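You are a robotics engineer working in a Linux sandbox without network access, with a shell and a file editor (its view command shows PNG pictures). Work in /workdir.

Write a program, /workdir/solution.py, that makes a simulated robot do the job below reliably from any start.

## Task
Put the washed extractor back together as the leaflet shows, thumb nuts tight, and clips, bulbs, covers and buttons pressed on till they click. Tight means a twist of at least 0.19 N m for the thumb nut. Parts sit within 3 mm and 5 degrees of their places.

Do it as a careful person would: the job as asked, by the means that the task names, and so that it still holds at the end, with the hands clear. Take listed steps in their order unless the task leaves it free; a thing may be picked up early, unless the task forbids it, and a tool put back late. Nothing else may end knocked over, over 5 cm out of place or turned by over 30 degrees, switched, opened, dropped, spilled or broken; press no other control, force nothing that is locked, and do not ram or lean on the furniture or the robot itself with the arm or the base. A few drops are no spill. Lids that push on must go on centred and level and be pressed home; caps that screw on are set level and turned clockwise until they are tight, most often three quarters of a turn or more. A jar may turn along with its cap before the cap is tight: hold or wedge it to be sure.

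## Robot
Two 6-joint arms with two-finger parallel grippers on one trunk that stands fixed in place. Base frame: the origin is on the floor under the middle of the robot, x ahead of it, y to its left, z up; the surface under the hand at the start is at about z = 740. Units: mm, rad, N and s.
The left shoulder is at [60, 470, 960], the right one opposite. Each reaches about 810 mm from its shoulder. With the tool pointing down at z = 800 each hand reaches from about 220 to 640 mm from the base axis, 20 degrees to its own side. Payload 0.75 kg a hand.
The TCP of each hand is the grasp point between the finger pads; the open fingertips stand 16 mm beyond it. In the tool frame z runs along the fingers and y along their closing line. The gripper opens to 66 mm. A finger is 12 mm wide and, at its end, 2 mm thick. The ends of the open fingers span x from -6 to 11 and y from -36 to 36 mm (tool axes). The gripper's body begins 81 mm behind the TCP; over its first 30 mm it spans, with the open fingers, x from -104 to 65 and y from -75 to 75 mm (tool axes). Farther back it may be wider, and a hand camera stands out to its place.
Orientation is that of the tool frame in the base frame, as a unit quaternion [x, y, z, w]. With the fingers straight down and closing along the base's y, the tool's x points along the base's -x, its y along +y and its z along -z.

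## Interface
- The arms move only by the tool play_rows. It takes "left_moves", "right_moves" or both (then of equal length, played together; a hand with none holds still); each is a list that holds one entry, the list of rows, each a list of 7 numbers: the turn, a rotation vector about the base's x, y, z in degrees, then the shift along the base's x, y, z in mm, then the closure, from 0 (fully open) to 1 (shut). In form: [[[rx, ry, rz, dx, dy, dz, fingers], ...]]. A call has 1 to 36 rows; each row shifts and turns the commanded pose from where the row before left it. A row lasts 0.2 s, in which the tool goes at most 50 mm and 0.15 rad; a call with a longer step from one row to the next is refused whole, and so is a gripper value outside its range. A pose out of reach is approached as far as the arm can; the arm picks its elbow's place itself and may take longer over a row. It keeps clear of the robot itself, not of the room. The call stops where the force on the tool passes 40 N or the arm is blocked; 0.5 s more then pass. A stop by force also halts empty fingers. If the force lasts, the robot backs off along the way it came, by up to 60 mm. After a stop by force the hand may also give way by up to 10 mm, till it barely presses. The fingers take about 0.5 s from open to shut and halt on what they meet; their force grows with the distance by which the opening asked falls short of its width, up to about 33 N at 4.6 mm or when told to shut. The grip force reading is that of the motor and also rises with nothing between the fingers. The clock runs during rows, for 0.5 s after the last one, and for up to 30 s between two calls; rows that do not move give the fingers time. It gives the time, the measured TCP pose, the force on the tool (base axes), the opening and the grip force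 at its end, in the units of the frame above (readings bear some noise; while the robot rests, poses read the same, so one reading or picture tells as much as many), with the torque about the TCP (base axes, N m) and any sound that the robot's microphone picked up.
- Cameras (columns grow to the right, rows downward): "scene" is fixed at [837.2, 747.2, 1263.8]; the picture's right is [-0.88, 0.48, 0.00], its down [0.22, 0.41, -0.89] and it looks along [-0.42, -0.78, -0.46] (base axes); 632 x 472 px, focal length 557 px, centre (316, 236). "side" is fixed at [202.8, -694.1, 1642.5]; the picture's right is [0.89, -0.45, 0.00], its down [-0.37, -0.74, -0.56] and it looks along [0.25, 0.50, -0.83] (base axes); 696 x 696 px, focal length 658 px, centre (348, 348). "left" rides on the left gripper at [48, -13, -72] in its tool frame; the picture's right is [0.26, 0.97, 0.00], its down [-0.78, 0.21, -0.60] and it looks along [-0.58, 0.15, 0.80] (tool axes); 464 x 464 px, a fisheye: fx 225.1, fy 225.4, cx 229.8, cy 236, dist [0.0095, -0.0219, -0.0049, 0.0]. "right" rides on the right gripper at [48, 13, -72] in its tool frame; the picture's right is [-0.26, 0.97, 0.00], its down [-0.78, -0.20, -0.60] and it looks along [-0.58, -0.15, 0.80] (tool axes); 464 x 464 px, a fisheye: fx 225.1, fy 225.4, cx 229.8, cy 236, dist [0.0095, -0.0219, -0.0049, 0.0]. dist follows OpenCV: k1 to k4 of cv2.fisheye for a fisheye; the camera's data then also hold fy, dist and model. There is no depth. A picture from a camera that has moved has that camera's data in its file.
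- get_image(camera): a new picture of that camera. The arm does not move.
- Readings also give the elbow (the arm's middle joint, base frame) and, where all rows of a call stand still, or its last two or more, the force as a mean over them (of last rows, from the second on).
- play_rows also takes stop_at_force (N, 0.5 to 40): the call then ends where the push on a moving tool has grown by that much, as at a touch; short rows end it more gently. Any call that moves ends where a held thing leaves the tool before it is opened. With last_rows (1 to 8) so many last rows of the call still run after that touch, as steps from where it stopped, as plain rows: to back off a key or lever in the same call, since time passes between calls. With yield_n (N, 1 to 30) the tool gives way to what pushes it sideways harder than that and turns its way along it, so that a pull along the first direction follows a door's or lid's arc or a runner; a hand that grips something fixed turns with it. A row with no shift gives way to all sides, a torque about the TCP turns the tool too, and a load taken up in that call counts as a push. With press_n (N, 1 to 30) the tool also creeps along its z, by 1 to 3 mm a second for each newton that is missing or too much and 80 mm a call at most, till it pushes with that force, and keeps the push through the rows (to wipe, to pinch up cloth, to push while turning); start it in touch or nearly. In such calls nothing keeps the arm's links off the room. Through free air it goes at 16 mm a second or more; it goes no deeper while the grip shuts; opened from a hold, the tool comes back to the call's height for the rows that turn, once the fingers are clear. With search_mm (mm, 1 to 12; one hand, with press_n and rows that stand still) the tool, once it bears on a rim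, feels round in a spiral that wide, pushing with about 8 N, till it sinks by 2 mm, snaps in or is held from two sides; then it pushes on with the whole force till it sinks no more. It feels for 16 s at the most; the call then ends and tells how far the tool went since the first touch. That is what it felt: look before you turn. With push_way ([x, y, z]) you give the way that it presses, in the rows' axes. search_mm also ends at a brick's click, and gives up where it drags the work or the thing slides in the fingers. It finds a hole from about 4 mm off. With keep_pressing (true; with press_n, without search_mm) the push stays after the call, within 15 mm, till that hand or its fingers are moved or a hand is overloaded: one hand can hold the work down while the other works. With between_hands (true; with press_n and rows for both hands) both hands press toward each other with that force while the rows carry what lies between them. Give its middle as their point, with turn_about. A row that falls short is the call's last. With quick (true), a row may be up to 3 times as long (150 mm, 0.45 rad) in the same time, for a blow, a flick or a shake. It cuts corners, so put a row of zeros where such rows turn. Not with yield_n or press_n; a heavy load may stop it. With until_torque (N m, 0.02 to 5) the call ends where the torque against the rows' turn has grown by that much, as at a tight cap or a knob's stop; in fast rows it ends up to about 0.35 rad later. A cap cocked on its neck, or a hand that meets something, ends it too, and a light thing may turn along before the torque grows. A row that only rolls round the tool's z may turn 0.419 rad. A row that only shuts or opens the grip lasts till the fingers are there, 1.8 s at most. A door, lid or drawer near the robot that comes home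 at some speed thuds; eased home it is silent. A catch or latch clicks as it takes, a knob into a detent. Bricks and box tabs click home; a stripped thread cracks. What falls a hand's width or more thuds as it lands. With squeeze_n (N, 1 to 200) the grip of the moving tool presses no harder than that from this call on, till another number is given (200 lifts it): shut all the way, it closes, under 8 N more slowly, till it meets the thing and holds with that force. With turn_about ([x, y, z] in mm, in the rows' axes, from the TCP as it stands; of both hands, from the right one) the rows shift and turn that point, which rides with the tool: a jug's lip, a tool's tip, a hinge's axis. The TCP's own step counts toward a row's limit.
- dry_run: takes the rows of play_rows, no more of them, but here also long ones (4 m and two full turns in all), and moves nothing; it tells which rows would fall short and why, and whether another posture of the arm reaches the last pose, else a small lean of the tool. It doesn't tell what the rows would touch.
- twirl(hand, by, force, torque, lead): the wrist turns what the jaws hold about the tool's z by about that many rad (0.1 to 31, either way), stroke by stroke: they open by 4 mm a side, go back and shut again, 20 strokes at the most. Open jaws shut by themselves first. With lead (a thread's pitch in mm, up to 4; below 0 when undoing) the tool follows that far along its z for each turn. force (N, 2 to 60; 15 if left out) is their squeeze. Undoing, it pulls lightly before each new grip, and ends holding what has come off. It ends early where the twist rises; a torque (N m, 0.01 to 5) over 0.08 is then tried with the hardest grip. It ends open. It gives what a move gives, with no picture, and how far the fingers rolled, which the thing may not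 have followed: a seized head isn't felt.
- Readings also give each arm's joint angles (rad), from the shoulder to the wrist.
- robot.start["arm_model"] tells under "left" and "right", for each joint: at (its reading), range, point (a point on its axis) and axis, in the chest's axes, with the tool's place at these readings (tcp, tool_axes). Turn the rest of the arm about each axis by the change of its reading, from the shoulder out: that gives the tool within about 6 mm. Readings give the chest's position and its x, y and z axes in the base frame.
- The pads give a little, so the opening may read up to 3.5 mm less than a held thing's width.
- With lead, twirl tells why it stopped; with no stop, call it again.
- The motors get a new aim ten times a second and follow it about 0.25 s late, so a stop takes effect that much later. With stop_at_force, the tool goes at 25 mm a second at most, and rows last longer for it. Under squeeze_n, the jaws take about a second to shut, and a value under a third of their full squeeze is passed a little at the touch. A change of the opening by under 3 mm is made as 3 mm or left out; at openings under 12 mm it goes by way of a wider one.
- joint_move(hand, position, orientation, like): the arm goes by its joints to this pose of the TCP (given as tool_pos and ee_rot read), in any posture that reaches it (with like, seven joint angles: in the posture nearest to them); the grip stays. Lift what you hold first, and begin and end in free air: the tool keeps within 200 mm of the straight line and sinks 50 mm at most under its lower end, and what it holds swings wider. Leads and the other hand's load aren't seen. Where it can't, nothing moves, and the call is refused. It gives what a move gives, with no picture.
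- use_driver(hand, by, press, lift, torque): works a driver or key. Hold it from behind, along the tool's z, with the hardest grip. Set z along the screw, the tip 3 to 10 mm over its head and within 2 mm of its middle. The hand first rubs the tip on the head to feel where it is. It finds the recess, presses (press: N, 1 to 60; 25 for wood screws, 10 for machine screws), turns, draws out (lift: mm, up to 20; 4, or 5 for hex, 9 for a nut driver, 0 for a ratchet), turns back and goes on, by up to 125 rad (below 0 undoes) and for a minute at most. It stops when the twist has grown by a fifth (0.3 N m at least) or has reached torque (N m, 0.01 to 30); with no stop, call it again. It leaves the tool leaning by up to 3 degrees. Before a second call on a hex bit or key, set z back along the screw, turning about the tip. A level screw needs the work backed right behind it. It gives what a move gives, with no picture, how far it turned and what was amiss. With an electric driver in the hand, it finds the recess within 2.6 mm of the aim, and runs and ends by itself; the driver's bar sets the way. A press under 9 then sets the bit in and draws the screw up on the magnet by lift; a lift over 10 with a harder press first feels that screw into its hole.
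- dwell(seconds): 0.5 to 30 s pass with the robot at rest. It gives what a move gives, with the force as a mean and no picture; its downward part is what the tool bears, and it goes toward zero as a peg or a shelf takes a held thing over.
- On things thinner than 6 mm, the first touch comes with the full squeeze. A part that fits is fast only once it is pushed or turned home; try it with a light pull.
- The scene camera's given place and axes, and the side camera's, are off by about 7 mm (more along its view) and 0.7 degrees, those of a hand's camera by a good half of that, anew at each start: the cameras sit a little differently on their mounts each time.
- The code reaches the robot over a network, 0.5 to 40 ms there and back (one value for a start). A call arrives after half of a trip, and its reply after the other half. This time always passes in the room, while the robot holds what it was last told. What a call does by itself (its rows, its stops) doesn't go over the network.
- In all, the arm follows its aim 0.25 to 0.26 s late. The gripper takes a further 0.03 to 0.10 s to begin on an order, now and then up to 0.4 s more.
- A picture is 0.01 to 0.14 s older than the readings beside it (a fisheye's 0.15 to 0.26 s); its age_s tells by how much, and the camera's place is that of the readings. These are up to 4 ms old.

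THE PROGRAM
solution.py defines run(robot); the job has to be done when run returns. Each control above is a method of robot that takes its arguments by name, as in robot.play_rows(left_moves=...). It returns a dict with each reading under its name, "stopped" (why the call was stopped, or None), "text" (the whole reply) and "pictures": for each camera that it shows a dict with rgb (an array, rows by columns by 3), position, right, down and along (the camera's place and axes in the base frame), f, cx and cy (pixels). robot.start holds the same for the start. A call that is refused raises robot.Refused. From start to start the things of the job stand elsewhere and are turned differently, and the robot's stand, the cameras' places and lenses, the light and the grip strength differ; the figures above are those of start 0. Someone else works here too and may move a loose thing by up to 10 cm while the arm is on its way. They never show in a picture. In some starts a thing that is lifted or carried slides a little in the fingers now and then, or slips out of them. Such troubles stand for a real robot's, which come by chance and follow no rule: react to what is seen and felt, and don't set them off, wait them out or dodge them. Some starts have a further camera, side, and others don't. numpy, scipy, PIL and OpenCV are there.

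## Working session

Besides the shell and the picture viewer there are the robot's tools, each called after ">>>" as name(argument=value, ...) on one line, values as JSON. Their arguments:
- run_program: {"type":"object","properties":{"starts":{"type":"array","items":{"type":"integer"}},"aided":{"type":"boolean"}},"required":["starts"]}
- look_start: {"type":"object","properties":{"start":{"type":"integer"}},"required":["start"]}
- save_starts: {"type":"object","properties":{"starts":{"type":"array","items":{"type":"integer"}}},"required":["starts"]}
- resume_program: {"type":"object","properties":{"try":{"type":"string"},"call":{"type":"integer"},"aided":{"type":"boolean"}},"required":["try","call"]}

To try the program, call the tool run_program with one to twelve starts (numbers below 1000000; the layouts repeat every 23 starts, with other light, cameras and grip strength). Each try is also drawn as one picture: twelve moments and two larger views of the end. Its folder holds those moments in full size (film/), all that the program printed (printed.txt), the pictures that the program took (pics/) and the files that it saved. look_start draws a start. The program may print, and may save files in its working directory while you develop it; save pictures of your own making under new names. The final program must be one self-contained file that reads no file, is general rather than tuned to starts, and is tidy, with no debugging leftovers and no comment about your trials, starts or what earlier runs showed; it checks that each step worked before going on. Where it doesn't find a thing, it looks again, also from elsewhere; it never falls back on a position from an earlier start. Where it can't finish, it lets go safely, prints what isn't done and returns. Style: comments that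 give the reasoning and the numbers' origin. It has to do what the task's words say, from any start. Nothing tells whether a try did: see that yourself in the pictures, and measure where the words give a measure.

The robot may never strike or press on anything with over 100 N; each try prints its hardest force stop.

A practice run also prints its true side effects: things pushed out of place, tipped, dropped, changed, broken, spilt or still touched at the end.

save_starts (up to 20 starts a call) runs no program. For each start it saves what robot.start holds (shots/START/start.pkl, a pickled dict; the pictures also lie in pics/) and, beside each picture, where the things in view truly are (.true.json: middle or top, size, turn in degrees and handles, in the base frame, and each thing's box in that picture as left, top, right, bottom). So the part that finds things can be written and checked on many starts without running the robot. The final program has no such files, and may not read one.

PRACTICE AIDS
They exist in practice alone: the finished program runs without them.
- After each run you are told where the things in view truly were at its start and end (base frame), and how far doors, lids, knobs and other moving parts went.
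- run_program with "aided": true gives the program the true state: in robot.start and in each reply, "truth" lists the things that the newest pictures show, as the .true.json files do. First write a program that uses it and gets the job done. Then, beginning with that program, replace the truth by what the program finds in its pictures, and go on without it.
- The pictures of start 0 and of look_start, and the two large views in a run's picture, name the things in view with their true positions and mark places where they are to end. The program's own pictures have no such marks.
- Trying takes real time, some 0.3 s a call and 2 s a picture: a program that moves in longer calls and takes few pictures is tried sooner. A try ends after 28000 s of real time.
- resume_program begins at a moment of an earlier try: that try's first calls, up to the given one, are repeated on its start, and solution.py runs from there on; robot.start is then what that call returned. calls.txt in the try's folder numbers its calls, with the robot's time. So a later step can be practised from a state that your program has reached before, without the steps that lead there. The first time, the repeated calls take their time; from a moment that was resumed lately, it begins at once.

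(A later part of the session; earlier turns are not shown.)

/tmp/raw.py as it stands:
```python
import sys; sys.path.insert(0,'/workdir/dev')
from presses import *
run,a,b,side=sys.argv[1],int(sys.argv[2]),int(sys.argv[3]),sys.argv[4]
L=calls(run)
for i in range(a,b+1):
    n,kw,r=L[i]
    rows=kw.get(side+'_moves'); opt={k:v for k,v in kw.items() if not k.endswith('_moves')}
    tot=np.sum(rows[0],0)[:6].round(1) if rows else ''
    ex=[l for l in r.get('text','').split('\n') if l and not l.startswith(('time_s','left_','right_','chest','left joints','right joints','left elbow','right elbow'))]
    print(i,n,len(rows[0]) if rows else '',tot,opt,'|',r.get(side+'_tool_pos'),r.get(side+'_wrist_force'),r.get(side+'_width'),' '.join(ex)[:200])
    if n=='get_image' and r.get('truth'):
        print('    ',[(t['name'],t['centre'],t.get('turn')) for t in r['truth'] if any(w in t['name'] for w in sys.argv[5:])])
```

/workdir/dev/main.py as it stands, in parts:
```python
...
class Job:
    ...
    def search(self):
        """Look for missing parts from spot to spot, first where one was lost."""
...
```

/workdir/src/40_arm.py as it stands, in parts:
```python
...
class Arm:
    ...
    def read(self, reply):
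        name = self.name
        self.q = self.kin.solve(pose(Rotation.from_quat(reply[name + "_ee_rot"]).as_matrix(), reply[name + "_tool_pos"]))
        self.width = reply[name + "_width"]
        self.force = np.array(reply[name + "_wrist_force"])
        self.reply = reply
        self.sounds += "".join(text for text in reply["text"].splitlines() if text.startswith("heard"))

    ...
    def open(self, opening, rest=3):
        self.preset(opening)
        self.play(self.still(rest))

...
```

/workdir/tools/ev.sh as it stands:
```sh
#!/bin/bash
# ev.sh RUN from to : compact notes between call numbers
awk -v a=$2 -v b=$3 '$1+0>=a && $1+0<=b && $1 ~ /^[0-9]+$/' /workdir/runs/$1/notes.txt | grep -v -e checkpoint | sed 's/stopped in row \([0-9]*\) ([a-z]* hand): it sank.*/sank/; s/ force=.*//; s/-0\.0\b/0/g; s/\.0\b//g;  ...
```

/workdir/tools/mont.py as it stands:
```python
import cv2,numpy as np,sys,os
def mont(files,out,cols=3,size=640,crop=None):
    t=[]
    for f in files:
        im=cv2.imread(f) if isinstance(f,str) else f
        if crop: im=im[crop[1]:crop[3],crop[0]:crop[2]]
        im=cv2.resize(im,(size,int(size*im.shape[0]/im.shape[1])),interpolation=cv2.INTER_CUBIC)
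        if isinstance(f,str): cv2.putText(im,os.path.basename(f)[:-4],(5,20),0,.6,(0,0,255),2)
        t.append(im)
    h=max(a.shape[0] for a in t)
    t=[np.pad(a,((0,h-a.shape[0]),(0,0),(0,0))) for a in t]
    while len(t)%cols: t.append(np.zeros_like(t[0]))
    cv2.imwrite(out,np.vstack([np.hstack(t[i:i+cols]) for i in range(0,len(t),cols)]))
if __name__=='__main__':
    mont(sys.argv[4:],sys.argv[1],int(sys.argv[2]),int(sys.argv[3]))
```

```bash
cd /workdir && ls && wc -l src/*.py && bash tools/ev.sh 024_start146 1085 1260 | cut -c1-220 | head -150
```

```text
data
dev
pics
runs
shots
solution.py
src
src_bak_016
src_bak_022
src_bak_023
src_bak_024
start0
tools
v
   206 src/10_geometry.py
   265 src/20_picture.py
   100 src/30_body.py
   262 src/35_parts.py
   245 src/40_arm.py
    72 src/60_survey.py
   115 src/65_scene.py
   210 src/70_plan.py
   295 src/72_planner.py
    36 src/75_steps.py
   156 src/77_fallen.py
   381 src/80_carry.py
   297 src/90_job.py
  2640 total
1086 - body sup=0.99 n=173 off=[0.1 0.2 0 0.1 -0.1 0]
1086 r inspect bulb at=[0.3 0.4 -1.8] want=1.00 sup=0.90 n=81 true=[284,-186,807] y95 t0
1086 l MOVE bulb at=[299 460.9 748.1] tilts=[-42 48] cost=290.10 to=[310 50 740]
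1090 l find bulb merit=0.84 moved=[-0.4 -0.3 0.3 1 0 0]
1093 l find bulb merit=0.81 moved=[0.6 0.3 -0.4 -0.8 0 0]
1098 l grip off=[-0.1 -0.1 -0.9 0.1 -0.3 -0.2] missed=1.44 width=14.40 want=16.20
1102 l sight bulb held=0.85 slid=[-0.7 0.4 0.5 0.1 0 -0.3] w=14.40
1106 l rest off=[-0.1 -0.1 0.5 -0.3 0.7 0.7] lean=[-0.2 -0.1 0.2]
1108 r MOVE bulb at=[309.9 49.7 740] tilts=[15 15] cost=70.39 to=seat
1112 r find bulb merit=0.90 moved=[0.6 4 -0.4 0.1 0 0]
1115 r find bulb merit=0.90 moved=[0.1 0.5 -0.3 0.1 0 0]
1120 r grip off=[3 2.3 1.7 -1.1 1 0.7] missed=2.65 width=14.60 want=16
1124 r sight bulb held=0.70 slid=[-0.3 -0.6 -0.4 -0.7 -0.8 0.5] w=14.60
1124 - body sup=0.97 n=204 off=[0.5 -1.7 0 0.2 0.3 0]
1127 r sight bulb held=0.75 slid=[0.2 0.1 -0.1 -0.1 0 0.1] w=14.60
1127 - body sup=0.95 n=158 off=[0.3 -0.4 -0.4 0.3 0.2 -0.1]
1129 r offered at=[-0.3 0.7 11.8] bias=[0 0 0]
1130 lower[0.4 -0.1 7.4][1.3 -0.1 2.5][1.3 -0.3 0.6]
1133 r pressed by=20 at=[1.6 -0.3 0.4] F=[-5.3 -4.5 23] w=14.60
1134 r pressed by=27 at=[2 0.1 0.3] F=[-6.5 -4.5 33.5] w=14.60
1136 > the right: [-2.3, -0.7, 0.4]
1138 > stopped in row 11 (right hand): the force on the tool passed its limit at 40 N (the readings are from after the stop)
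1138 r pressed by=33 at=[1.6 0.2 0.9] F=[-4 -3.5 0] w=14.60
1139 r relaxed at=[1.5 0.1 1.1] F=[-3.6 -2.8 -0.1]
1143 - body sup=0.94 n=170 off=[0.1 -0.2 -0.2 0.3 0.1 0]
1143 r inspect bulb at=[0.7 0.3 0.2] want=1.00 sup=0.85 n=91 true=[577,-145,808] y6 t0
1143 r AGAIN tilt=14.97
1146 - body sup=0.96 n=179 off=[0 -0.4 -0.5 0.3 0.2 0]
1146 r inspect bulb at=[0.7 0.2 -0.1] want=1.00 sup=0.91 n=85 true=[577,-145,808] y6 t0
1152 r grip off=[1.5 0.2 0.9 0.8 1 -0.2] missed=2.43 width=14.60 want=16
1153 r pressed by=20 at=[0.8 0 0.6] F=[-2.3 -1.9 20.4] w=14.60
1154 r pressed by=27 at=[1 -0.2 -0.4] F=[-9.2 -6.5 27.8] w=14.60
1156 > the right: [-2.1, -0.9, -0.1]
1158 r pressed by=33 at=[0.8 -0.3 -0.3] F=[-1.6 -3.6 39.1] w=14.60
1159 r relaxed at=[0.2 -0.2 0] F=[14.5 9.7 4]
1160 > heard: snap
1163 - body sup=0.91 n=118 off=[-0.3 0 0 0.2 0.2 0]
1163 r inspect bulb at=[0.6 0.2 -0.6] want=1.00 sup=0.77 n=93 true=[577,-145,807] y6 t0
1163 r MOVE lamp cover at=[322.7 -281.6 740.1] tilts=[0 -0.1] cost=30.23 to=seat
1166 r find lamp cover merit=0.99 moved=[0.4 0.5 0.5 0.1 -0.1 0]
1169 r find lamp cover merit=0.91 moved=[-0.1 -0.3 1.2 0.1 -0.2 0]
1171 r grip off=[-1 -0.5 0.6 0.2 0.6 -0.2] missed=0.77 width=41.80 want=43
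1175 r sight lamp cover held=0.86 slid=[0.5 -0.4 0.2 0.3 0.3 0] w=41.80
1175 - body sup=0.96 n=202 off=[-0.2 1.3 -0.2 0.3 0 0.1]
1178 r sight lamp cover held=0.57 slid=[-0.2 0.3 0.4 0.3 -0.4 0] w=41.80
1178 - body sup=0.96 n=188 off=[-0.1 0.7 0.1 0.3 -0.1 0]
1179 r offered at=[0.5 0.3 8.7] bias=[0 0 0]
1180 lower[0 -0.3 3][0.5 0.4 -0.2]
1182 > the right: [0.4, 0, -0.4]
1183 r searched at=[0.7 -0.6 -3.4]
1184 r pressed by=20 at=[0.9 -0.9 -3.6] F=[-1.7 -0.2 21.9] w=41.80
1185 r pressed by=27 at=[1 -0.9 -3.6] F=[-2.9 -1.5 30.6] w=41.80
1187 > the right: [0, 0.4, -0.2]
1189 r pressed by=33 at=[0.9 -1.2 -6.2] F=[-1.3 2.3 31.1] w=41.80
1190 r relaxed at=[0.8 -1.2 -6.3] F=[0.8 5.4 2]
1194 - body sup=0.95 n=290 off=[-0.3 0.3 -0.1 0.2 0 0]
1194 r inspect lamp cover at=[0.9 0.3 -4.8] want=1.00 sup=0.61 n=121 true=
1194 r AGAIN tilt=-0.06
1197 - body sup=0.97 n=317 off=[0 0.3 0.1 0.3 0 0]
1197 r inspect lamp cover at=[0.9 0.3 -1.5] want=1.00 sup=0.63 n=140 true=
1201 r grip off=[0.8 -0.1 1.1 0.2 0.5 -0.3] missed=1.12 width=41.80 want=43
1202 r pressed by=20 at=[-0.1 -1 0.2] F=[0.9 0.1 23.3] w=41.80
1203 r pressed by=27 at=[-0.2 -1.1 0.2] F=[-0.1 -2.2 24.5] w=41.80
1205 > the right: [0.3, 0.7, -0.5]
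1207 r pressed by=33 at=[0.9 -1.2 -2.1] F=[-3.3 -0.5 32] w=41.80
1208 r relaxed at=[0.9 -1.2 -2.1] F=[-0.6 4.4 -0.1]
1212 - body sup=0.97 n=294 off=[0 0.1 0 0.2 0 0]
1212 r inspect lamp cover at=[0.9 0 -2.5] want=1.00 sup=0.64 n=123 true=
1212 r AGAIN tilt=-0.06
1215 - body sup=0.95 n=312 off=[0 0 0 0.3 0.1 0]
1215 r inspect lamp cover at=[1 0.3 -6] want=1.00 sup=0.86 n=120 true=
1218 r grip off=[-0.8 0.1 1 -0.5 0.1 -0.1] missed=1.25 width=41.90 want=43
1221 r sight lamp cover held=0.73 slid=[1.1 0 3.3 -0.2 0.7 0] w=41.20
1221 - body sup=0.99 n=199 off=[-0.1 0 -0.1 0.3 0 0]
1224 r sight lamp cover held=0.68 slid=[-3.1 -0.1 1.1 0.5 -0.2 0] w=41.20
1224 - body sup=0.98 n=188 off=[0 0 -0.3 0.4 0 0]
1227 r offered at=[0.2 0.2 7.9] bias=[0 0 0]
1228 lower[0.4 0.4 3][0.3 -0.1 -0.2]
1230 > the right: [0.4, 0.2, -0.4]
1231 r searched at=[1.6 0 -3]
1232 r pressed by=20 at=[1.6 -0.2 -3.1] F=[-1.5 3 21.4] w=40.90
1233 r pressed by=27 at=[1.8 -0.1 -3.1] F=[-0.2 1.8 31.3] w=40.90
1235 > the right: [0.7, 0.3, 0]
1237 r pressed by=33 at=[2.3 0 -3.5] F=[0.8 6 35.3] w=40.70
1238 r relaxed at=[2.2 0.1 -3.4] F=[2.4 7.3 3]
1242 - body sup=0.93 n=311 off=[-0.3 0 0.4 0.2 0 0]
1242 r inspect lamp cover at=[0.8 -0.2 -3] want=1.00 sup=0.62 n=122 true=
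1242 r AGAIN tilt=-0.00
1245 - body sup=0.96 n=487 off=[0.2 -0.3 0.3 0.2 0 -0.1]
1245 r inspect lamp cover at=[0.8 -1.4 -4.1] want=1.00 sup=0.65 n=123 true=
1251 r grip off=[-0.1 -0.2 0.1 0.4 -0.4 -0.4] missed=0.78 width=40.70 want=43
1254 r sight lamp cover held=0.83 slid=[0.3 -0.3 1.3 0.5 0.1 0] w=40.70
1254 - body sup=0.97 n=374 off=[0.3 -0.3 0.4 0.2 0 -0.1]
1257 r sight lamp cover held=0.76 slid=[-1.5 0.2 2 -0.2 -1.5 0] w=40.70
1257 - body sup=0.96 n=362 off=[0.1 0 0.2 0.3 0 0]
1258 r offered at=[-0.3 0.5 10] bias=[0 0 0]
1259 lower[-0.9 -0.8 4.9][0.9 0 -0.3]
```

```bash
cd /workdir && ls runs/024_start146 runs/024_start146/o | head -60; ls runs/024_start146/o | awk -F_ '$1>1160' | tr '\n' ' '; python3 /tmp/raw.py 024_start146 1179 1195 right | cut -c1-250
```

```text
runs/024_start146:
calls.txt
ck
film
film.png
log.pkl
notes.txt
o
pics
printed.txt
solution.py

runs/024_start146/o:
0097_find.jpg
0100_find.jpg
0106_sight.jpg
0111_sight.jpg
0122_sight.jpg
0128_sight.jpg
0132_inspect.jpg
0136_find.jpg
0139_find.jpg
0148_sight.jpg
0152_sight.jpg
0164_inspect.jpg
0168_inspect.jpg
0181_inspect.jpg
0189_inspect.jpg
0197_inspect.jpg
0207_inspect.jpg
0218_inspect.jpg
0226_inspect.jpg
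0233_inspect.jpg
0243_inspect.jpg
0250_inspect.jpg
0258_inspect.jpg
0267_inspect.jpg
0274_inspect.jpg
0281_inspect.jpg
0288_inspect.jpg
0299_find.jpg
0302_find.jpg
0311_sight.jpg
0315_sight.jpg
0321_sight.jpg
0325_sight.jpg
0329_inspect.jpg
0332_find.jpg
0335_find.jpg
0341_sight.jpg
0344_sight.jpg
0354_inspect.jpg
0358_inspect.jpg
0368_inspect.jpg
0378_inspect.jpg
0385_inspect.jpg
0394_inspect.jpg
0402_inspect.jpg
0409_inspect.jpg
0416_inspect.jpg
1163_inspect.jpg 1166_find.jpg 1169_find.jpg 1175_sight.jpg 1178_sight.jpg 1194_inspect.jpg 1197_inspect.jpg 1212_inspect.jpg 1215_inspect.jpg 1221_sight.jpg 1224_sight.jpg 1242_inspect.jpg 1245_inspect.jpg 1254_sight.jpg 1257_sight.jpg 1273_inspect.jpg 1276_inspect.jpg 1282_sight.jpg 1285_sight.jpg 1304_inspect.jpg 1307_inspect.jpg 1313_sight.jpg 1317_sight.jpg 1327_sight.jpg 1331_sight.jpg 1349_inspect.jpg 1353_find.jpg 1356_find.jpg 1362_sight.jpg 1371_find.jpg 1375_find.jpg 1384_sight.jpg 1387_sight.jpg 1397_sight.jpg 1401_sight.jpg 1405_inspect.jpg 1409_find.jpg 1412_find.jpg 1419_sight.jpg 1429_find.jpg 1432_find.jpg 1438_sight.jpg 1442_sight.jpg 1452_inspect.jpg 1456_find.jpg 1459_find.jpg 1468_sight.jpg 1478_find.jpg 1481_find.jpg 1487_sight.jpg 1490_sight.jpg 1505_inspect.jpg 1509_find.jpg 1512_find.jpg 1518_sight.jpg 1528_find.jpg 1531_find.jpg 1540_sight.jpg 1543_sight.jpg 1556_inspect.jpg 1559_inspect.jpg 1582_found.jpg 1179 play_rows 3 [ 0.1  0.   0.5  0.1  0.7 -6.5] {} | [287.3, -180.4, 831.7] [1.3, -0.5, 1.7] 41.8 stops so far: 1, the hardest at 40 N
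1180 play_rows 3 [-0.1  0.1  0.2 -0.3 -0.3 -5. ] {} | [286.9, -180.9, 826.1] [0.2, -0.5, 1.7] 41.8 stops so far: 1, the hardest at 40 N
1181 play_rows 3 [ 0.   0.   0.2 -0.2  0.4 -3.5] {} | [287.2, -180.1, 822.9] [-0.3, -0.2, 1.4] 41.8 stops so far: 1, the hardest at 40 N
1182 play_rows 5 [0. 0. 0. 0. 0. 0.] {'press_n': 8, 'push_way': [0, 0, -1], 'search_mm': 3} | [288.1, -180.2, 819.7] [-1.4, 2.3, 10.7] 41.8 the right tool went since the first touch: [0.4, 0.0, -0.4] stops so far: 1, the hardest at 40 N
1183 play_rows 5 [0. 0. 0. 0. 0. 0.] {'press_n': 1, 'push_way': [0, 0, -1]} | [287.7, -180.9, 819.6] [-0.1, 0.7, -0.5] 41.8 stops so far: 1, the hardest at 40 N
1184 play_rows 11 [ -2.6   1.9   0.   -7.7 -10.2 -18. ] {} | [287.9, -181.2, 819.4] [-1.7, -0.2, 21.9] 41.8 stops so far: 1, the hardest at 40 N
1185 play_rows 11 [-0.7  0.4  0.  -2.  -3.2 -5. ] {} | [287.9, -181.2, 819.4] [-2.9, -1.5, 30.6] 41.8 stops so far: 1, the hardest at 40 N
1186 play_rows 2 [ 3.4 -2.5 -0.   9.8 13.1 22.8] {} | [288.0, -181.1, 819.3] [1.3, 3.5, 1.6] 41.8 stops so far: 1, the hardest at 40 N
1187 play_rows 5 [0. 0. 0. 0. 0. 0.] {'press_n': 8, 'push_way': [0, 0, -1], 'search_mm': 3} | [288.0, -180.6, 819.1] [-0.6, 3.4, 8.3] 41.8 the right tool went since the first touch: [0.0, 0.4, -0.2] stops so far: 1, the hardest at 40 N
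1188 play_rows 5 [0. 0. 0. 0. 0. 0.] {'press_n': 1, 'push_way': [0, 0, -1]} | [288.0, -181.0, 819.2] [-0.2, 5.6, 1.5] 41.8 stops so far: 1, the hardest at 40 N
1189 play_rows 11 [ -3.9   3.    0.1 -11.9 -15.9 -26.9] {} | [287.6, -181.7, 816.8] [-1.3, 2.3, 31.1] 41.8 stops so far: 1, the hardest at 40 N
1190 play_rows 2 [ 3.6 -2.9 -0.1 11.6 15.2 24.5] {} | [287.5, -181.7, 816.7] [0.8, 5.4, 2.0] 41.8 stops so far: 1, the hardest at 40 N
1191 play_rows 3 [0. 0. 0. 0. 0. 0.] {} | [289.1, -184.5, 816.4] [0.6, 1.5, 1.6] 56.9 stops so far: 1, the hardest at 40 N
1192 play_rows 3 [ 0.4 -0.6 -0.4  1.6  0.7 39.1] {} | [288.5, -187.1, 848.2] [0.7, 1.2, -3.1] 56.9 stops so far: 1, the hardest at 40 N
1193 dwell   {'seconds': 0.6} | [289.0, -186.9, 848.8] [-0.6, 0.2, -2.5] 56.9 stops so far: 1, the hardest at 40 N
1194 get_image   {'camera': 'right'} | None None None 
     []
1195 play_rows 4 [-1.  -0.1 -0.8 -4.9  1.9  1.6] {} | [289.6, -184.8, 858.4] [1.2, 0.4, 2.9] 56.9 stops so far: 1, the hardest at 40 N
```

```bash
cd /workdir && cat src/80_carry.py
```

```text
# ----------------------------------------------------------------------------------------------
# Handling one part
# ----------------------------------------------------------------------------------------------

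class Setback(Exception):
    """Something didn't work out; the hands are empty and the step can be planned anew."""


class GiveUp(Exception):
    """The job can't be finished."""


class Carry:
    """One move of a part: picked up, brought along, and set down or put into its seat."""

    def __init__(self, job, part, move):
        self.job, self.scene, self.part, self.kind = job, job.scene, part, part.kind
        self.move, self.arm, self.seat = move, move.arm, move.seat
        self.body = job.scene.body  # as this arm sees it, which makes up for the errors of its readings
        self.hold = None  # the part's pose in the tool frame
        self.bias = np.zeros(3)  # added to the aim after the part has caught on one side of its seat
        self.pushed = False  # whether it has been pushed against something

    # ---- taking

    def find(self, span):
        """Look for the loose part within so many mm of where it was last seen, then round about."""
        part, picture, things = self.part, self.arm.look(), self.scene.things(self.part)
        turns = [a + b for a in range(-20, 21, 10) for b in (0, 180)] if is_lying(part.pose) else range(-10, 11, 5)
        seen = fit_resting(picture, self.kind, part.pose, things, span, turns, leeway=3)
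        if seen.merit < 0.6:
            others = [p for p in self.scene.loose if p is not part and p.kind is self.kind]
            near = [s for s in detect(picture, [self.kind], part.middle, 160, things) if s.merit > 0.45 and not any(overlap(s, p) for p in others)]
            seen = max([seen, *near], key=lambda s: s.merit)
        before, now = part.pose, aligned(self.kind, seen.pose, part.pose)
        note(self.arm, picture, "find", (self.kind, seen.pose), merit=seen.merit, moved=gap(before, now))
        if seen.merit < 0.35:
            self.arm.failed.append(self.move.pick.tool)
            self.job.lose(part, part.middle, "isn't where it was")
        part.pose = now
        if norm(gap(before, now) * [1, 1, 1, 60, 60, 60]) > 14:
            raise Setback(f"the {self.kind.name} has moved")

    def pick(self):
        arm, part, grip = self.arm, self.part, self.move.pick
        aim, away = inverse(part.pose) @ grip.tool, way_up(part.pose)
        arm.preset(grip.opening)
        self.job.travel(arm, raised(grip.tool, 75))
        self.find(12)
        arm.line(shifted(part.pose @ aim, 28 * away))
        arm.settle(shifted(part.pose @ aim, 28 * away), PAD, 3.0, 1)
        self.find(6)
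        self.close_on(part.pose @ aim)
        self.taken_at = arm.pose
        arm.line(raised(arm.pose, 26))
        self.check_hold()

    def take_in_place(self, z):
        """Grip the part where it stands in its seat, at this height."""
        arm, grip = self.arm, self.move.pick
        arm.preset(grip.opening)
        self.job.travel(arm, raised(grip.tool, 35))
        self.inspect(z)
        tool = self.body @ self.seat.at(z) @ inverse(self.move.goal) @ grip.tool
        arm.steer(raised(tool, 15), PAD)
        self.close_on(tool, self.body @ self.seat.at(z))

    def close_on(self, tool, T=None):
        """Grip the part, which is at T or where it was last seen."""
        arm, grip = self.arm, self.move.pick
        arm.steer(tool, PAD)
        arm.settle(tool, PAD, 1.0, 3)
        straightened = turned(self.part.pose if T is None else T, rot_z(grip.askew), apply(tool, PAD))
        self.hold = inverse(tool) @ straightened
        self.hold[[0, 2], 3] = (inverse(arm.pose) @ straightened)[[0, 2], 3]  # the pads centre it along y
        missed = norm(apply(tool, PAD) - apply(arm.pose, PAD))
        if missed < 5:
            if abs(grip.askew) > 20 * DEG:
                arm.shut(6)  # a hard squeeze would shoot it out before it has turned
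            arm.shut()
        note(arm, None, "grip", off=gap(tool, arm.pose), missed=missed, width=arm.width, want=grip.width)
        if missed >= 5 or not -5 < arm.width - grip.width < 2 + 12 * abs(grip.askew):  # the pads give by up to 3.5 mm
            arm.failed.append(grip.tool)
            self.let_go(grip.opening)
            raise Setback(f"no good grip on the {self.kind.name}")

    def check_hold(self):
        if self.arm.width < 0.5 * self.move.pick.width:
            self.job.lose(self.part, apply(self.arm.pose, PAD), "slipped out")

    def let_go(self, opening):
        self.arm.open(opening)
        self.arm.line(raised(self.arm.pose, 35))

    # ---- carrying

    def bring(self, tool):
        self.job.travel(self.arm, tool, apply(self.hold, self.kind.rims[::3, :3]), self.part)
        self.check_hold()

    def look(self):
        """The part's pose in the fingers and the body's, from one picture; gives the angle by
        which the part has pivoted since the last look."""
        picture, before = self.arm.look(), self.hold
        fit = fit_held(picture, self.kind, picture.tool @ before, apply(picture.tool, PAD), self.body, self.pushed)
        self.hold = inverse(picture.tool) @ fit.pose
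        turn = to_rotvec(self.hold[:3, :3] @ before[:3, :3].T)
        note(self.arm, picture, "sight", (self.kind, fit.pose), held=fit.support, slid=np.r_[apply(self.hold @ inverse(before), PAD) - PAD, turn], w=self.arm.width)
        if self.seat:
            self.see_body(picture, fit.pose)
        return abs(turn[1])

    def see_body(self, picture, T):
        """Take the body's pose from a picture in which the part is at T."""
        seen = self.job.see_body(picture, [(self.kind.solids, T)] + self.scene.covers(self.part))
        self.body = self.body if seen is None else seen

    def allows(self, tool):
        """Whether the hand can get to a pose that differs from the planned one."""
        points = hand_cloud(round(self.move.pick.width))[0]
        return self.arm.kin.spare(tool) >= 0 and self.scene.obstacles(self.part).room(apply(tool, points), -1) >= 0

    def set_down(self, planned, goal, opening):
        """Leave the part at a resting place; level, if the hand can lean as that needs."""
        arm, middle = self.arm, (0, 0, self.kind.height / 2)
        self.bring(raised(planned, 30))
        self.look()
        tool = aligned(self.kind, goal, planned @ self.hold) @ inverse(self.hold)
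        if not self.allows(tool):
            tool = shifted(planned, apply(goal, middle) - apply(planned @ self.hold, middle))
            tool = raised(tool, apply(goal, self.kind.rims[:, :3])[:, 2].min() - apply(tool @ self.hold, self.kind.rims[:, :3])[:, 2].min())
        arm.steer(raised(tool, 8), PAD)
        arm.settle(raised(tool, 8), PAD, 2.0, 1)
        for _ in range(2):  # a little too low, so that the part doesn't drop when the fingers open
            arm.steer(raised(tool, -2), PAD)
        note(arm, None, "rest", off=gap(tool, arm.pose), lean=np.degrees(gap(planned, tool)[3:]))
        self.check_hold()
        self.part.pose = shifted(goal, (apply(arm.pose @ self.hold, middle) - apply(goal, middle)) * [1, 1, 0])
        self.let_go(opening)

    # ---- fitting

    def tool_at(self, z):
        seat = shifted(self.body @ self.seat.at(z), self.bias)
        return aligned(self.kind, seat, self.move.place.tool @ self.hold) @ inverse(self.hold)

    def offset(self):
        """The foot's offset from the seat's axis and its height over the top face, by the readings."""
        return (inverse(self.body @ self.seat.at(0)) @ self.arm.pose @ self.hold)[:3, 3]

    def aim(self, z, within=None, tries=0):
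        if self.arm.steer(self.tool_at(z), self.hold[:3, 3], rest=2):
            self.arm.settle(self.tool_at(z), self.hold[:3, 3], within, tries)
        self.check_hold()

    def lower(self, depth):
        """Go down step by step, steering, till the part is at a depth or stops; tells which."""
        z, stalls = self.offset()[2], 0
        while z > depth + 1.5 and stalls < 2:  # once, it may just be the shoulder that sticks
            before, aim = z, max(z - (10 if z < self.seat.mouth - 11 else 5), depth - 1.5)
            self.aim(aim)
            z = self.offset()[2]
            note(self.arm, None, "lower", at=self.offset())
            stalls += before - z < min(2.5, 0.5 * (before - aim))
        return z < depth + self.seat.slop

    def caught(self):
        """Whether the part has caught on one side of its seat. The hand doesn't feel that, as the
        part pivots in the fingers. The next aim is then nearer to the other side."""
        wide = self.kind.radius > 25
        if not (wide or self.pushed) or self.look() < (2.5 if wide else 12) * DEG:
            return False
        away = (self.arm.pose @ self.hold)[:3, 2] * [1, 1, 0]
        self.bias = self.bias + 1.5 * wide * away / (norm(away) + 1e-9)
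        return True

    def offer(self, insist):
        """From over the seat, put the part in; tells whether it went in. Unless told to insist,
        a part that stands on the very mouth isn't pushed."""
        arm, seat = self.arm, self.seat
        depth = seat.rest + self.move.place.lift
        self.aim(seat.mouth + 3, 0.8, 5)
        note(arm, None, "offered", at=self.offset(), bias=self.bias)
        self.lower(max(depth, seat.mouth - 5))
        if self.caught() or (self.offset()[2] > seat.mouth - 1.5 and not insist):
            return False
        if self.kind in (NUT, COVER) or not self.lower(depth):  # these two go in by so little that a catch doesn't show
            self.pushed |= self.offset()[2] > seat.mouth - 3
            arm.feel(3)
            self.check_hold()
            note(arm, None, "searched", at=self.offset())
            if self.offset()[2] < seat.mouth - 3:
                self.lower(depth)
        if self.clicked:
            return True
        if self.caught():
            return False
        if not self.is_in(depth) and self.offset()[2] < seat.mouth - 3:  # it may merely have slid in the fingers
            self.look()
        return self.is_in(depth)

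    def is_in(self, depth):
        off = self.offset()
        return self.seat.depth - 4 < off[2] < depth + self.seat.slop and norm(off[:2]) < 4.5

    def draw_out(self):
        """Lift the part for another try; tells whether it came. A nut that has taken the thread
        doesn't, and more than some 15 mm of pull would drag the body along."""
        arm, low = self.arm, self.offset()[2]
        if self.kind is NUT and low < self.seat.mouth - 3:
            arm.line(raised(arm.pose, 15), rest=3)
            if self.offset()[2] < low + 2:
                arm.line(raised(arm.pose, -10))
                return False
        arm.line(raised(arm.pose, self.seat.mouth + 30 - self.offset()[2]))
        return True

    def insert(self):
        """Tells whether the part went into its seat."""
        arm, seat = self.arm, self.seat
        self.bring(self.tool_at(seat.mouth + 30))
        arm.sounds, deepest = "", seat.rest + self.move.place.lift
        for attempt in range(3 if self.kind is NUT else 5):  # a nut works loose in the fingers
            if attempt and not self.draw_out():
                return True
            self.look()
            if self.allows(self.tool_at(deepest)):
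                self.aim(seat.mouth + 12, 2.0, 3)
                if self.kind is CHARCOAL:  # so near the well, too little of it can be told from the rim
                    self.see_body(arm.look(), arm.pose @ self.hold)
                else:
                    self.look()
            if not self.allows(self.tool_at(deepest)):
                break
            if self.offer(insist=attempt > 0):
                return True
        arm.failed.append(self.move.place.tool)
        return False

    @property
    def clicked(self):
        return self.arm.sounds.rfind("snap") > self.arm.sounds.rfind("pop")

    def press_home(self):
        """Push fits take up to 30 N; the joints' friction eats a few. A part that bears on a rim
        doesn't yield to force, so it is eased round before the hardest push."""
        for force in (20, 27, 33):
            if force > 30 and not self.clicked:
                self.arm.relax()
                self.arm.feel(3)
            if not self.clicked:
                self.arm.press(force)
                note(self.arm, None, "pressed", by=force, at=self.offset(), F=self.arm.force, w=self.arm.width)
        self.arm.relax()
        note(self.arm, None, "relaxed", at=self.offset(), F=self.arm.force)

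    def inspect(self, z):
        """See the part in its seat, at about this height; gives the height seen, or None if the
        part doesn't sit there."""
        picture, kind, seat = self.arm.look(), self.kind, self.seat
        self.see_body(picture, self.body @ seat.at(z))
        guess, things = self.body @ seat.at(z), [(BODY, self.body)] + self.scene.covers(self.part)
        play = 2.5 if kind.period else 1
        fit = Fit(picture, guess, kind.edges(picture, things, kind not in PALE), (6, 4, 3, 2), guess, [play, play, 4, 0.01, 0.01, 0.02], doubt=0.3)
        askew = kind is GUARD and abs(guard_spin(picture, guess, things)) > 6 * DEG  # its ears then lie beside the studs
        height = (inverse(self.body) @ fit.pose)[2, 3]
        note(self.arm, picture, "inspect", (kind, fit.pose), self.body, at=gap(guess, fit.pose)[:3], want=float(z), sup=fit.support, n=fit.count, truth=guess)
        return height if fit.support > 0.4 and not askew else None


class Screwing(Carry):
    """Turning a thumb nut down, stroke by stroke. Its thread has a pitch of 1 mm and six turns;
    it is tight some 15 degrees after it has come down. The fingers then slip on it at about
    0.35 N m, so a stroke too many does no harm."""
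    FIRM = 0.27  # N m; the joints' friction alone reads up to 0.22

    def __init__(self, job, nut, sweep, seat, z):
        super().__init__(job, nut, Move(sweep.arm, Grip(0, None, 0), Grip(0, None, 0), None, seat))
        self.sweep, self.z, self.heading, self.turned = sweep, z, sweep.high, 0.0
        self.hold = inverse(raised(grasp(NUT, 0, sweep.tilt), 2))  # the fingertips stay clear of the guard's ears

    def tool(self, heading, lift=0.0):
        return pose(rot_z(heading * DEG), apply(self.body, (*self.seat.place, self.z + lift))) @ inverse(self.hold)

    def turn_to(self, heading, lift, push=0):
        path = [self.tool(h, lift) for h in np.linspace(self.heading, heading, int(abs(heading - self.heading) / 8) + 2)[1:]]
        self.arm.follow(path, forces=[-push * UP] * len(path) if push else None)
        self.heading = heading

    def twist(self):
        """The torque on the hand about the nut's axis, N m."""
        arm = self.arm
        lever = (arm.pose[:3, 3] - apply(self.body, (*self.seat.place, 0))) / 1000
        return arm.reply[arm.name + "_wrist_torque"][2] + np.cross(lever, arm.force)[2]

    def stroke(self, high, low, lift):
        """Go back to one heading, so many mm over the nut, and turn it clockwise to another. Gives
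        the twist that is left at the end, or None if the fingers didn't have the nut."""
        arm, twist = self.arm, None
        self.turn_to(high, lift)
        if not lift and norm(self.offset() - self.z * UP) > 12:  # a fingertip may have caught in the guard
            lift = 30
            arm.line(raised(arm.pose, lift))
        seen = self.inspect(self.z)
        if seen is not None:
            self.z = np.clip(0.7 * self.z + 0.3 * seen, self.seat.depth, self.seat.rest)
        if lift:
            arm.steer(self.tool(high, 14), PAD)
        arm.settle(self.tool(high), PAD, 0.8, 3)
        arm.settle(self.tool(high), PAD, 2.0, 4)
        before = self.offset() - self.z * UP
        if norm(before[:2]) < 3.5 and abs(before[2]) < 4:
            arm.shut()
            if seen is None and arm.width < NUT.radius:
                self.let_go(Sweep.OPENING)
                self.job.lose(self.part, apply(arm.pose, PAD), "has come off its stud")
            if self.holds_nut:
                loose = self.turned < 0.3  # the hand strays by up to 5 mm, enough to lift a loose nut off its stud
                self.z = max(self.seat.depth, self.z - (high - low) / 360)
                self.turn_to(low, -1, push=4 * loose)
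                twist = self.twist() if self.holds_nut else None
                if loose:
                    note(arm, None, "pushed", after=self.offset() - self.z * UP, F=arm.force)
                    arm.relax()
            note(arm, None, "stroke", by=high - low, z=float(self.z), before=before, after=self.offset(), twist=twist, F=arm.force, w=arm.width)
            arm.open(Sweep.OPENING, 2)
        note(arm, None, "free" if twist is not None else "MISS", twist=self.twist(), before=before)
        return twist

    @property
    def holds_nut(self):
        return abs(self.arm.width - 2 * NUT.radius) < 4

    def tighten(self):
        """Tells whether the nut ended down and tight. Strokes are short near the end, where the
        hand would otherwise roll off the nut."""
        sweep, turns = self.sweep, self.z - self.seat.depth
        self.arm.preset(Sweep.OPENING)
        self.job.travel(self.arm, self.tool(sweep.high, 30))
        middle, lift, firm, misses = (sweep.high + sweep.low) / 2, 30, 0, 0.0
        while firm < 3 and self.turned < turns + 1.5 and misses < 4:
            half = min(sweep.high - middle, max(22.5, 180 * (turns - 0.4 - self.turned)))
            twist = self.stroke(middle + half, middle - half, lift)
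            lift, misses = (30, misses + 1) if twist is None else (0, max(0, misses - 0.5))
            if twist is not None:
                self.turned += half / 180
                firm += self.turned > turns - 0.4 and twist > self.FIRM
        self.let_go(Sweep.OPENING)
        note(self.arm, None, "TIGHT", turned=float(self.turned), firm=firm, misses=misses, z=float(self.z))
        if misses < 4 and self.z < self.seat.depth + 1.5:
            return True
        self.arm.failed.append(self.tool(middle))
        return False


class Pulling(Carry):
    """Sliding the body over the table by the knob of its guard."""

    def slide(self, shift):
        """The arm is too soft to follow a line under load, so the force that it takes is fed
        forward, and corrected by how far each step gets."""
        arm, way, force = self.arm, shift / norm(shift), 12.0
        self.take_in_place(self.seat.depth)
        start, width = arm.pose, arm.width
        for _ in range(int(norm(shift) / 2) + 10):
            gone = (arm.pose[:3, 3] - start[:3, 3]) @ way
            if gone > norm(shift) - 3 or arm.width < width - 2 or arm.pose[2, 3] > start[2, 3] + 5:
                break  # there, or the fingers are coming off the knob
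            ahead = shifted(start, (gone + 20) * way)
            target = shifted(ahead, 0.7 * (arm.pose[:3, 3] - ahead[:3, 3]) * [1, 1, 0])
            arm.drive([arm.kin.solve(target)], 0, [force * way])
            step = (arm.pose[:3, 3] - start[:3, 3]) @ way - gone
            note(arm, None, "pull", force=force, step=step, off=arm.pose[:3, 3] - start[:3, 3], turn=np.degrees(gap(start, arm.pose)[3:]), F=arm.force, w=arm.width)
            force = np.clip(force + 0.4 * (5 - step), 0, 30)
        arm.relax()
        self.scene.body = shifted(self.body, gone * way)
        if gone < norm(shift) - 10:
            arm.failed.append(start)
        self.let_go(self.move.pick.opening)
        self.job.find_body(arm)
```

```bash
cd /workdir && python3 tools/mont.py v/m1.png 4 464 runs/024_start146/o/{1163_inspect,1166_find,1169_find,1175_sight,1178_sight,1194_inspect,1197_inspect,1215_inspect}.jpg; cat runs/024_start146/printed.txt | tail -20; ls runs/024_start146/film
```

```text
END ["the lamp cover doesn't get fast"]
00_0s.png
01_53s.png
02_100s.png
03_234s.png
04_384s.png
05_588s.png
06_847s.png
07_1049s.png
08_1292s.png
09_1677s.png
10_2069s.png
11_2497s.png
```

View /workdir/v/m1.png

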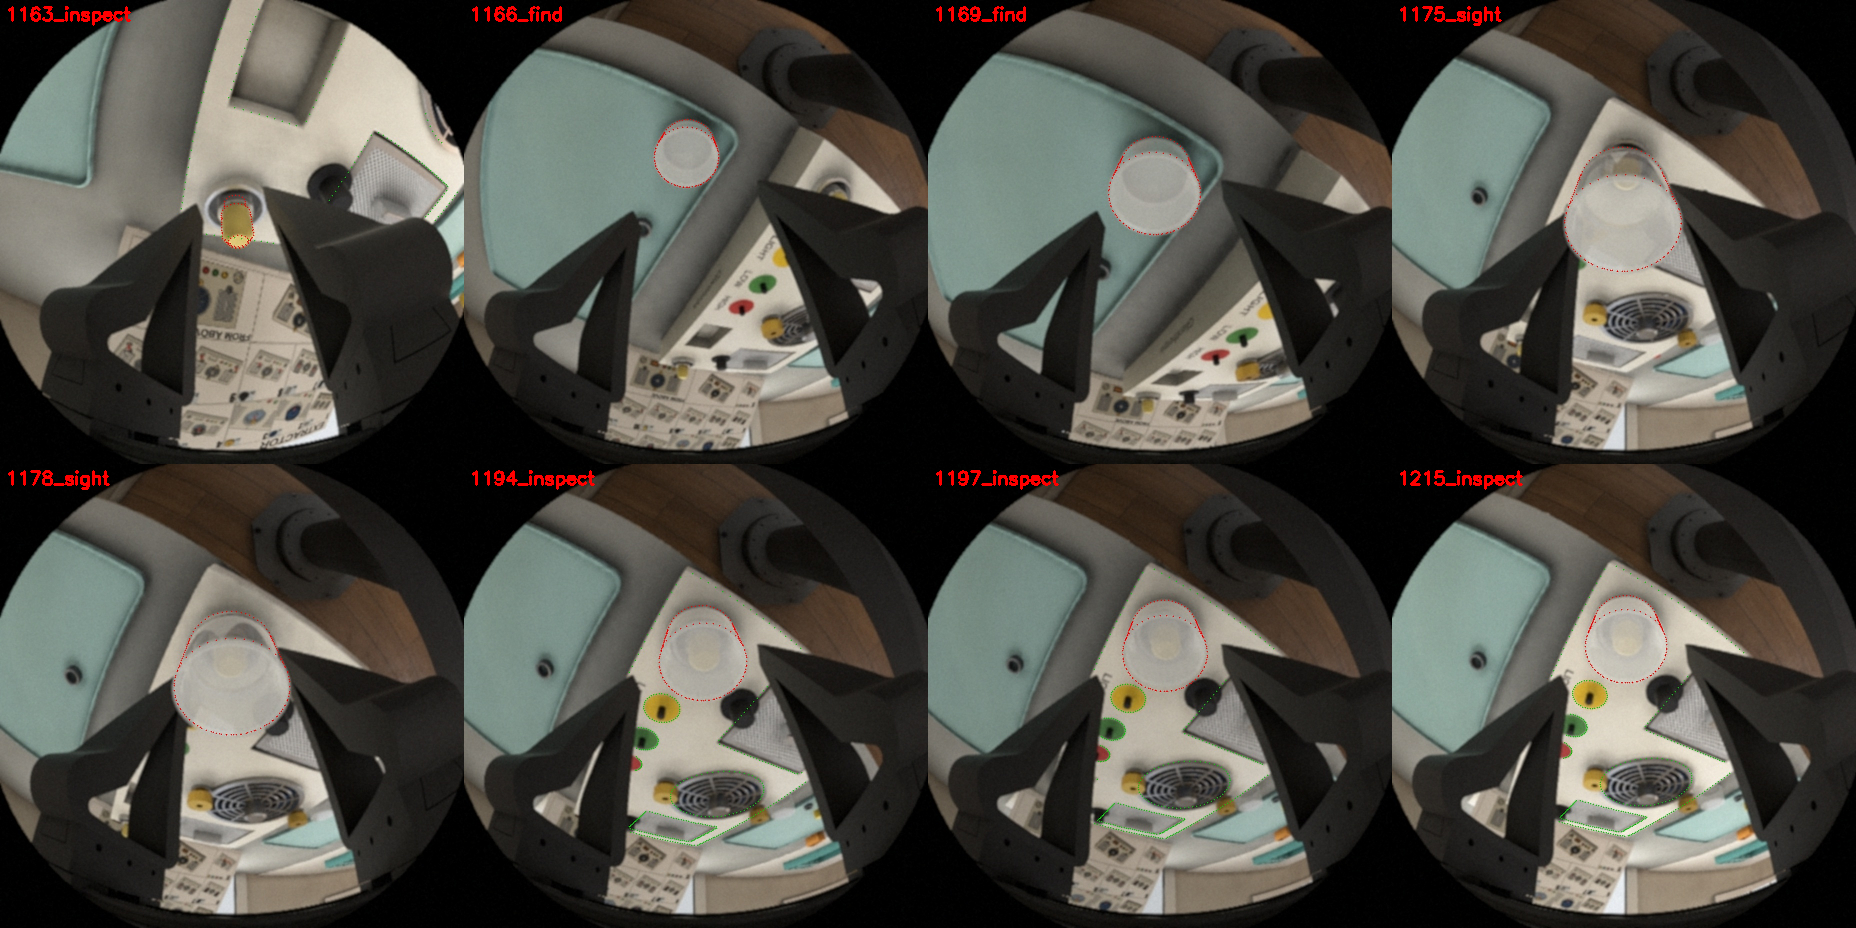

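```bash
cd /workdir && cat > /tmp/cov2.py <<'EOF'
import glob,re,sys
for f in sorted(glob.glob('runs/0*/notes.txt')):
    run=f.split('/')[1]
    if int(run[:3])<14: continue
    L=open(f).read().splitlines()
    on=False; out=[]
    for l in L:
        if ' MOVE ' in l:
            if on and out: print(run, ' | '.join(out)[:330])
            on='lamp cover' in l and 'to=seat' in l; out=[]
            if on: out.append(l.split()[0]+l.split()[1]+' '+re.search(r'tilts=\[[^\]]*\]',l).group(0))
        elif on:
            if 'searched' in l: out.append('S'+re.search(r'at=(\[[^\]]*\])',l).group(1))
            if 'pressed' in l: out.append('P'+re.search(r'by=(\d+)',l).group(1)+re.search(r'at=(\[[^\]]*\])',l).group(1))
            if 'heard' in l: out.append(l.split('heard:')[1].strip().upper())
            if 'inspect' in l: out.append('I'+re.search(r'at=(\[[^\]]*\])',l).group(1)+l.split('true=')[1])
    if on and out: print(run, ' | '.join(out)[:330])
EOF
python3 /tmp/cov2.py | tail -70; grep -n "COVER" src/*.py | cut -c1-220
```

```text
src/35_parts.py:95:COVER = Kind("lamp cover", [Cylinder(21.5, 0, 35)], [(circle(0, 0, 35, 21.5), None)], circle(0, 0, 35, 12), (96, 100, 104), LIGHT, 0.25)
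src/35_parts.py:98:PALE = (GUARD, GREASE, COVER, *BUTTONS.values())  # their tone doesn't tell them from the body
src/35_parts.py:99:COUNTS = {IMPELLER: 1, GUARD: 1, CHARCOAL: 2, GREASE: 2, CUP: 1, NUT: 3, CLIP: 2, BULB: 2, COVER: 2, **{b: 1 for b in BUTTONS.values()}}
src/70_plan.py:14:    (NUT, 4, 24.6), (CLIP, 8, 15.6), (BULB, 14, 16), (COVER, 15, 43), *((b, 7, 20) for b in BUTTONS.values()))}
src/75_steps.py:31:         [Seat(COVER, socket, 6, 1, 0) for socket in SOCKETS],
src/75_steps.py:34:CLICKING = (CLIP, BULB, COVER, *BUTTONS.values())
src/80_carry.py:187:        if self.kind in (NUT, COVER) or not self.lower(depth):  # these two go in by so little that a catch doesn't show
src/90_job.py:129:                if kind is not COVER:  # its colour is that of the body, the table and the leafletTraceback (most recent call last):
  File "/tmp/cov2.py", line 14, in <module>
    if 'pressed' in l: out.append('P'+re.search(r'by=(\d+)',l).group(1)+re.search(r'at=(\[[^\]]*\])',l).group(1))
                                      ^^^^^^^^^^^^^^^^^^^^^^^^^^^^^^
AttributeError: 'NoneType' object has no attribute 'group'
```

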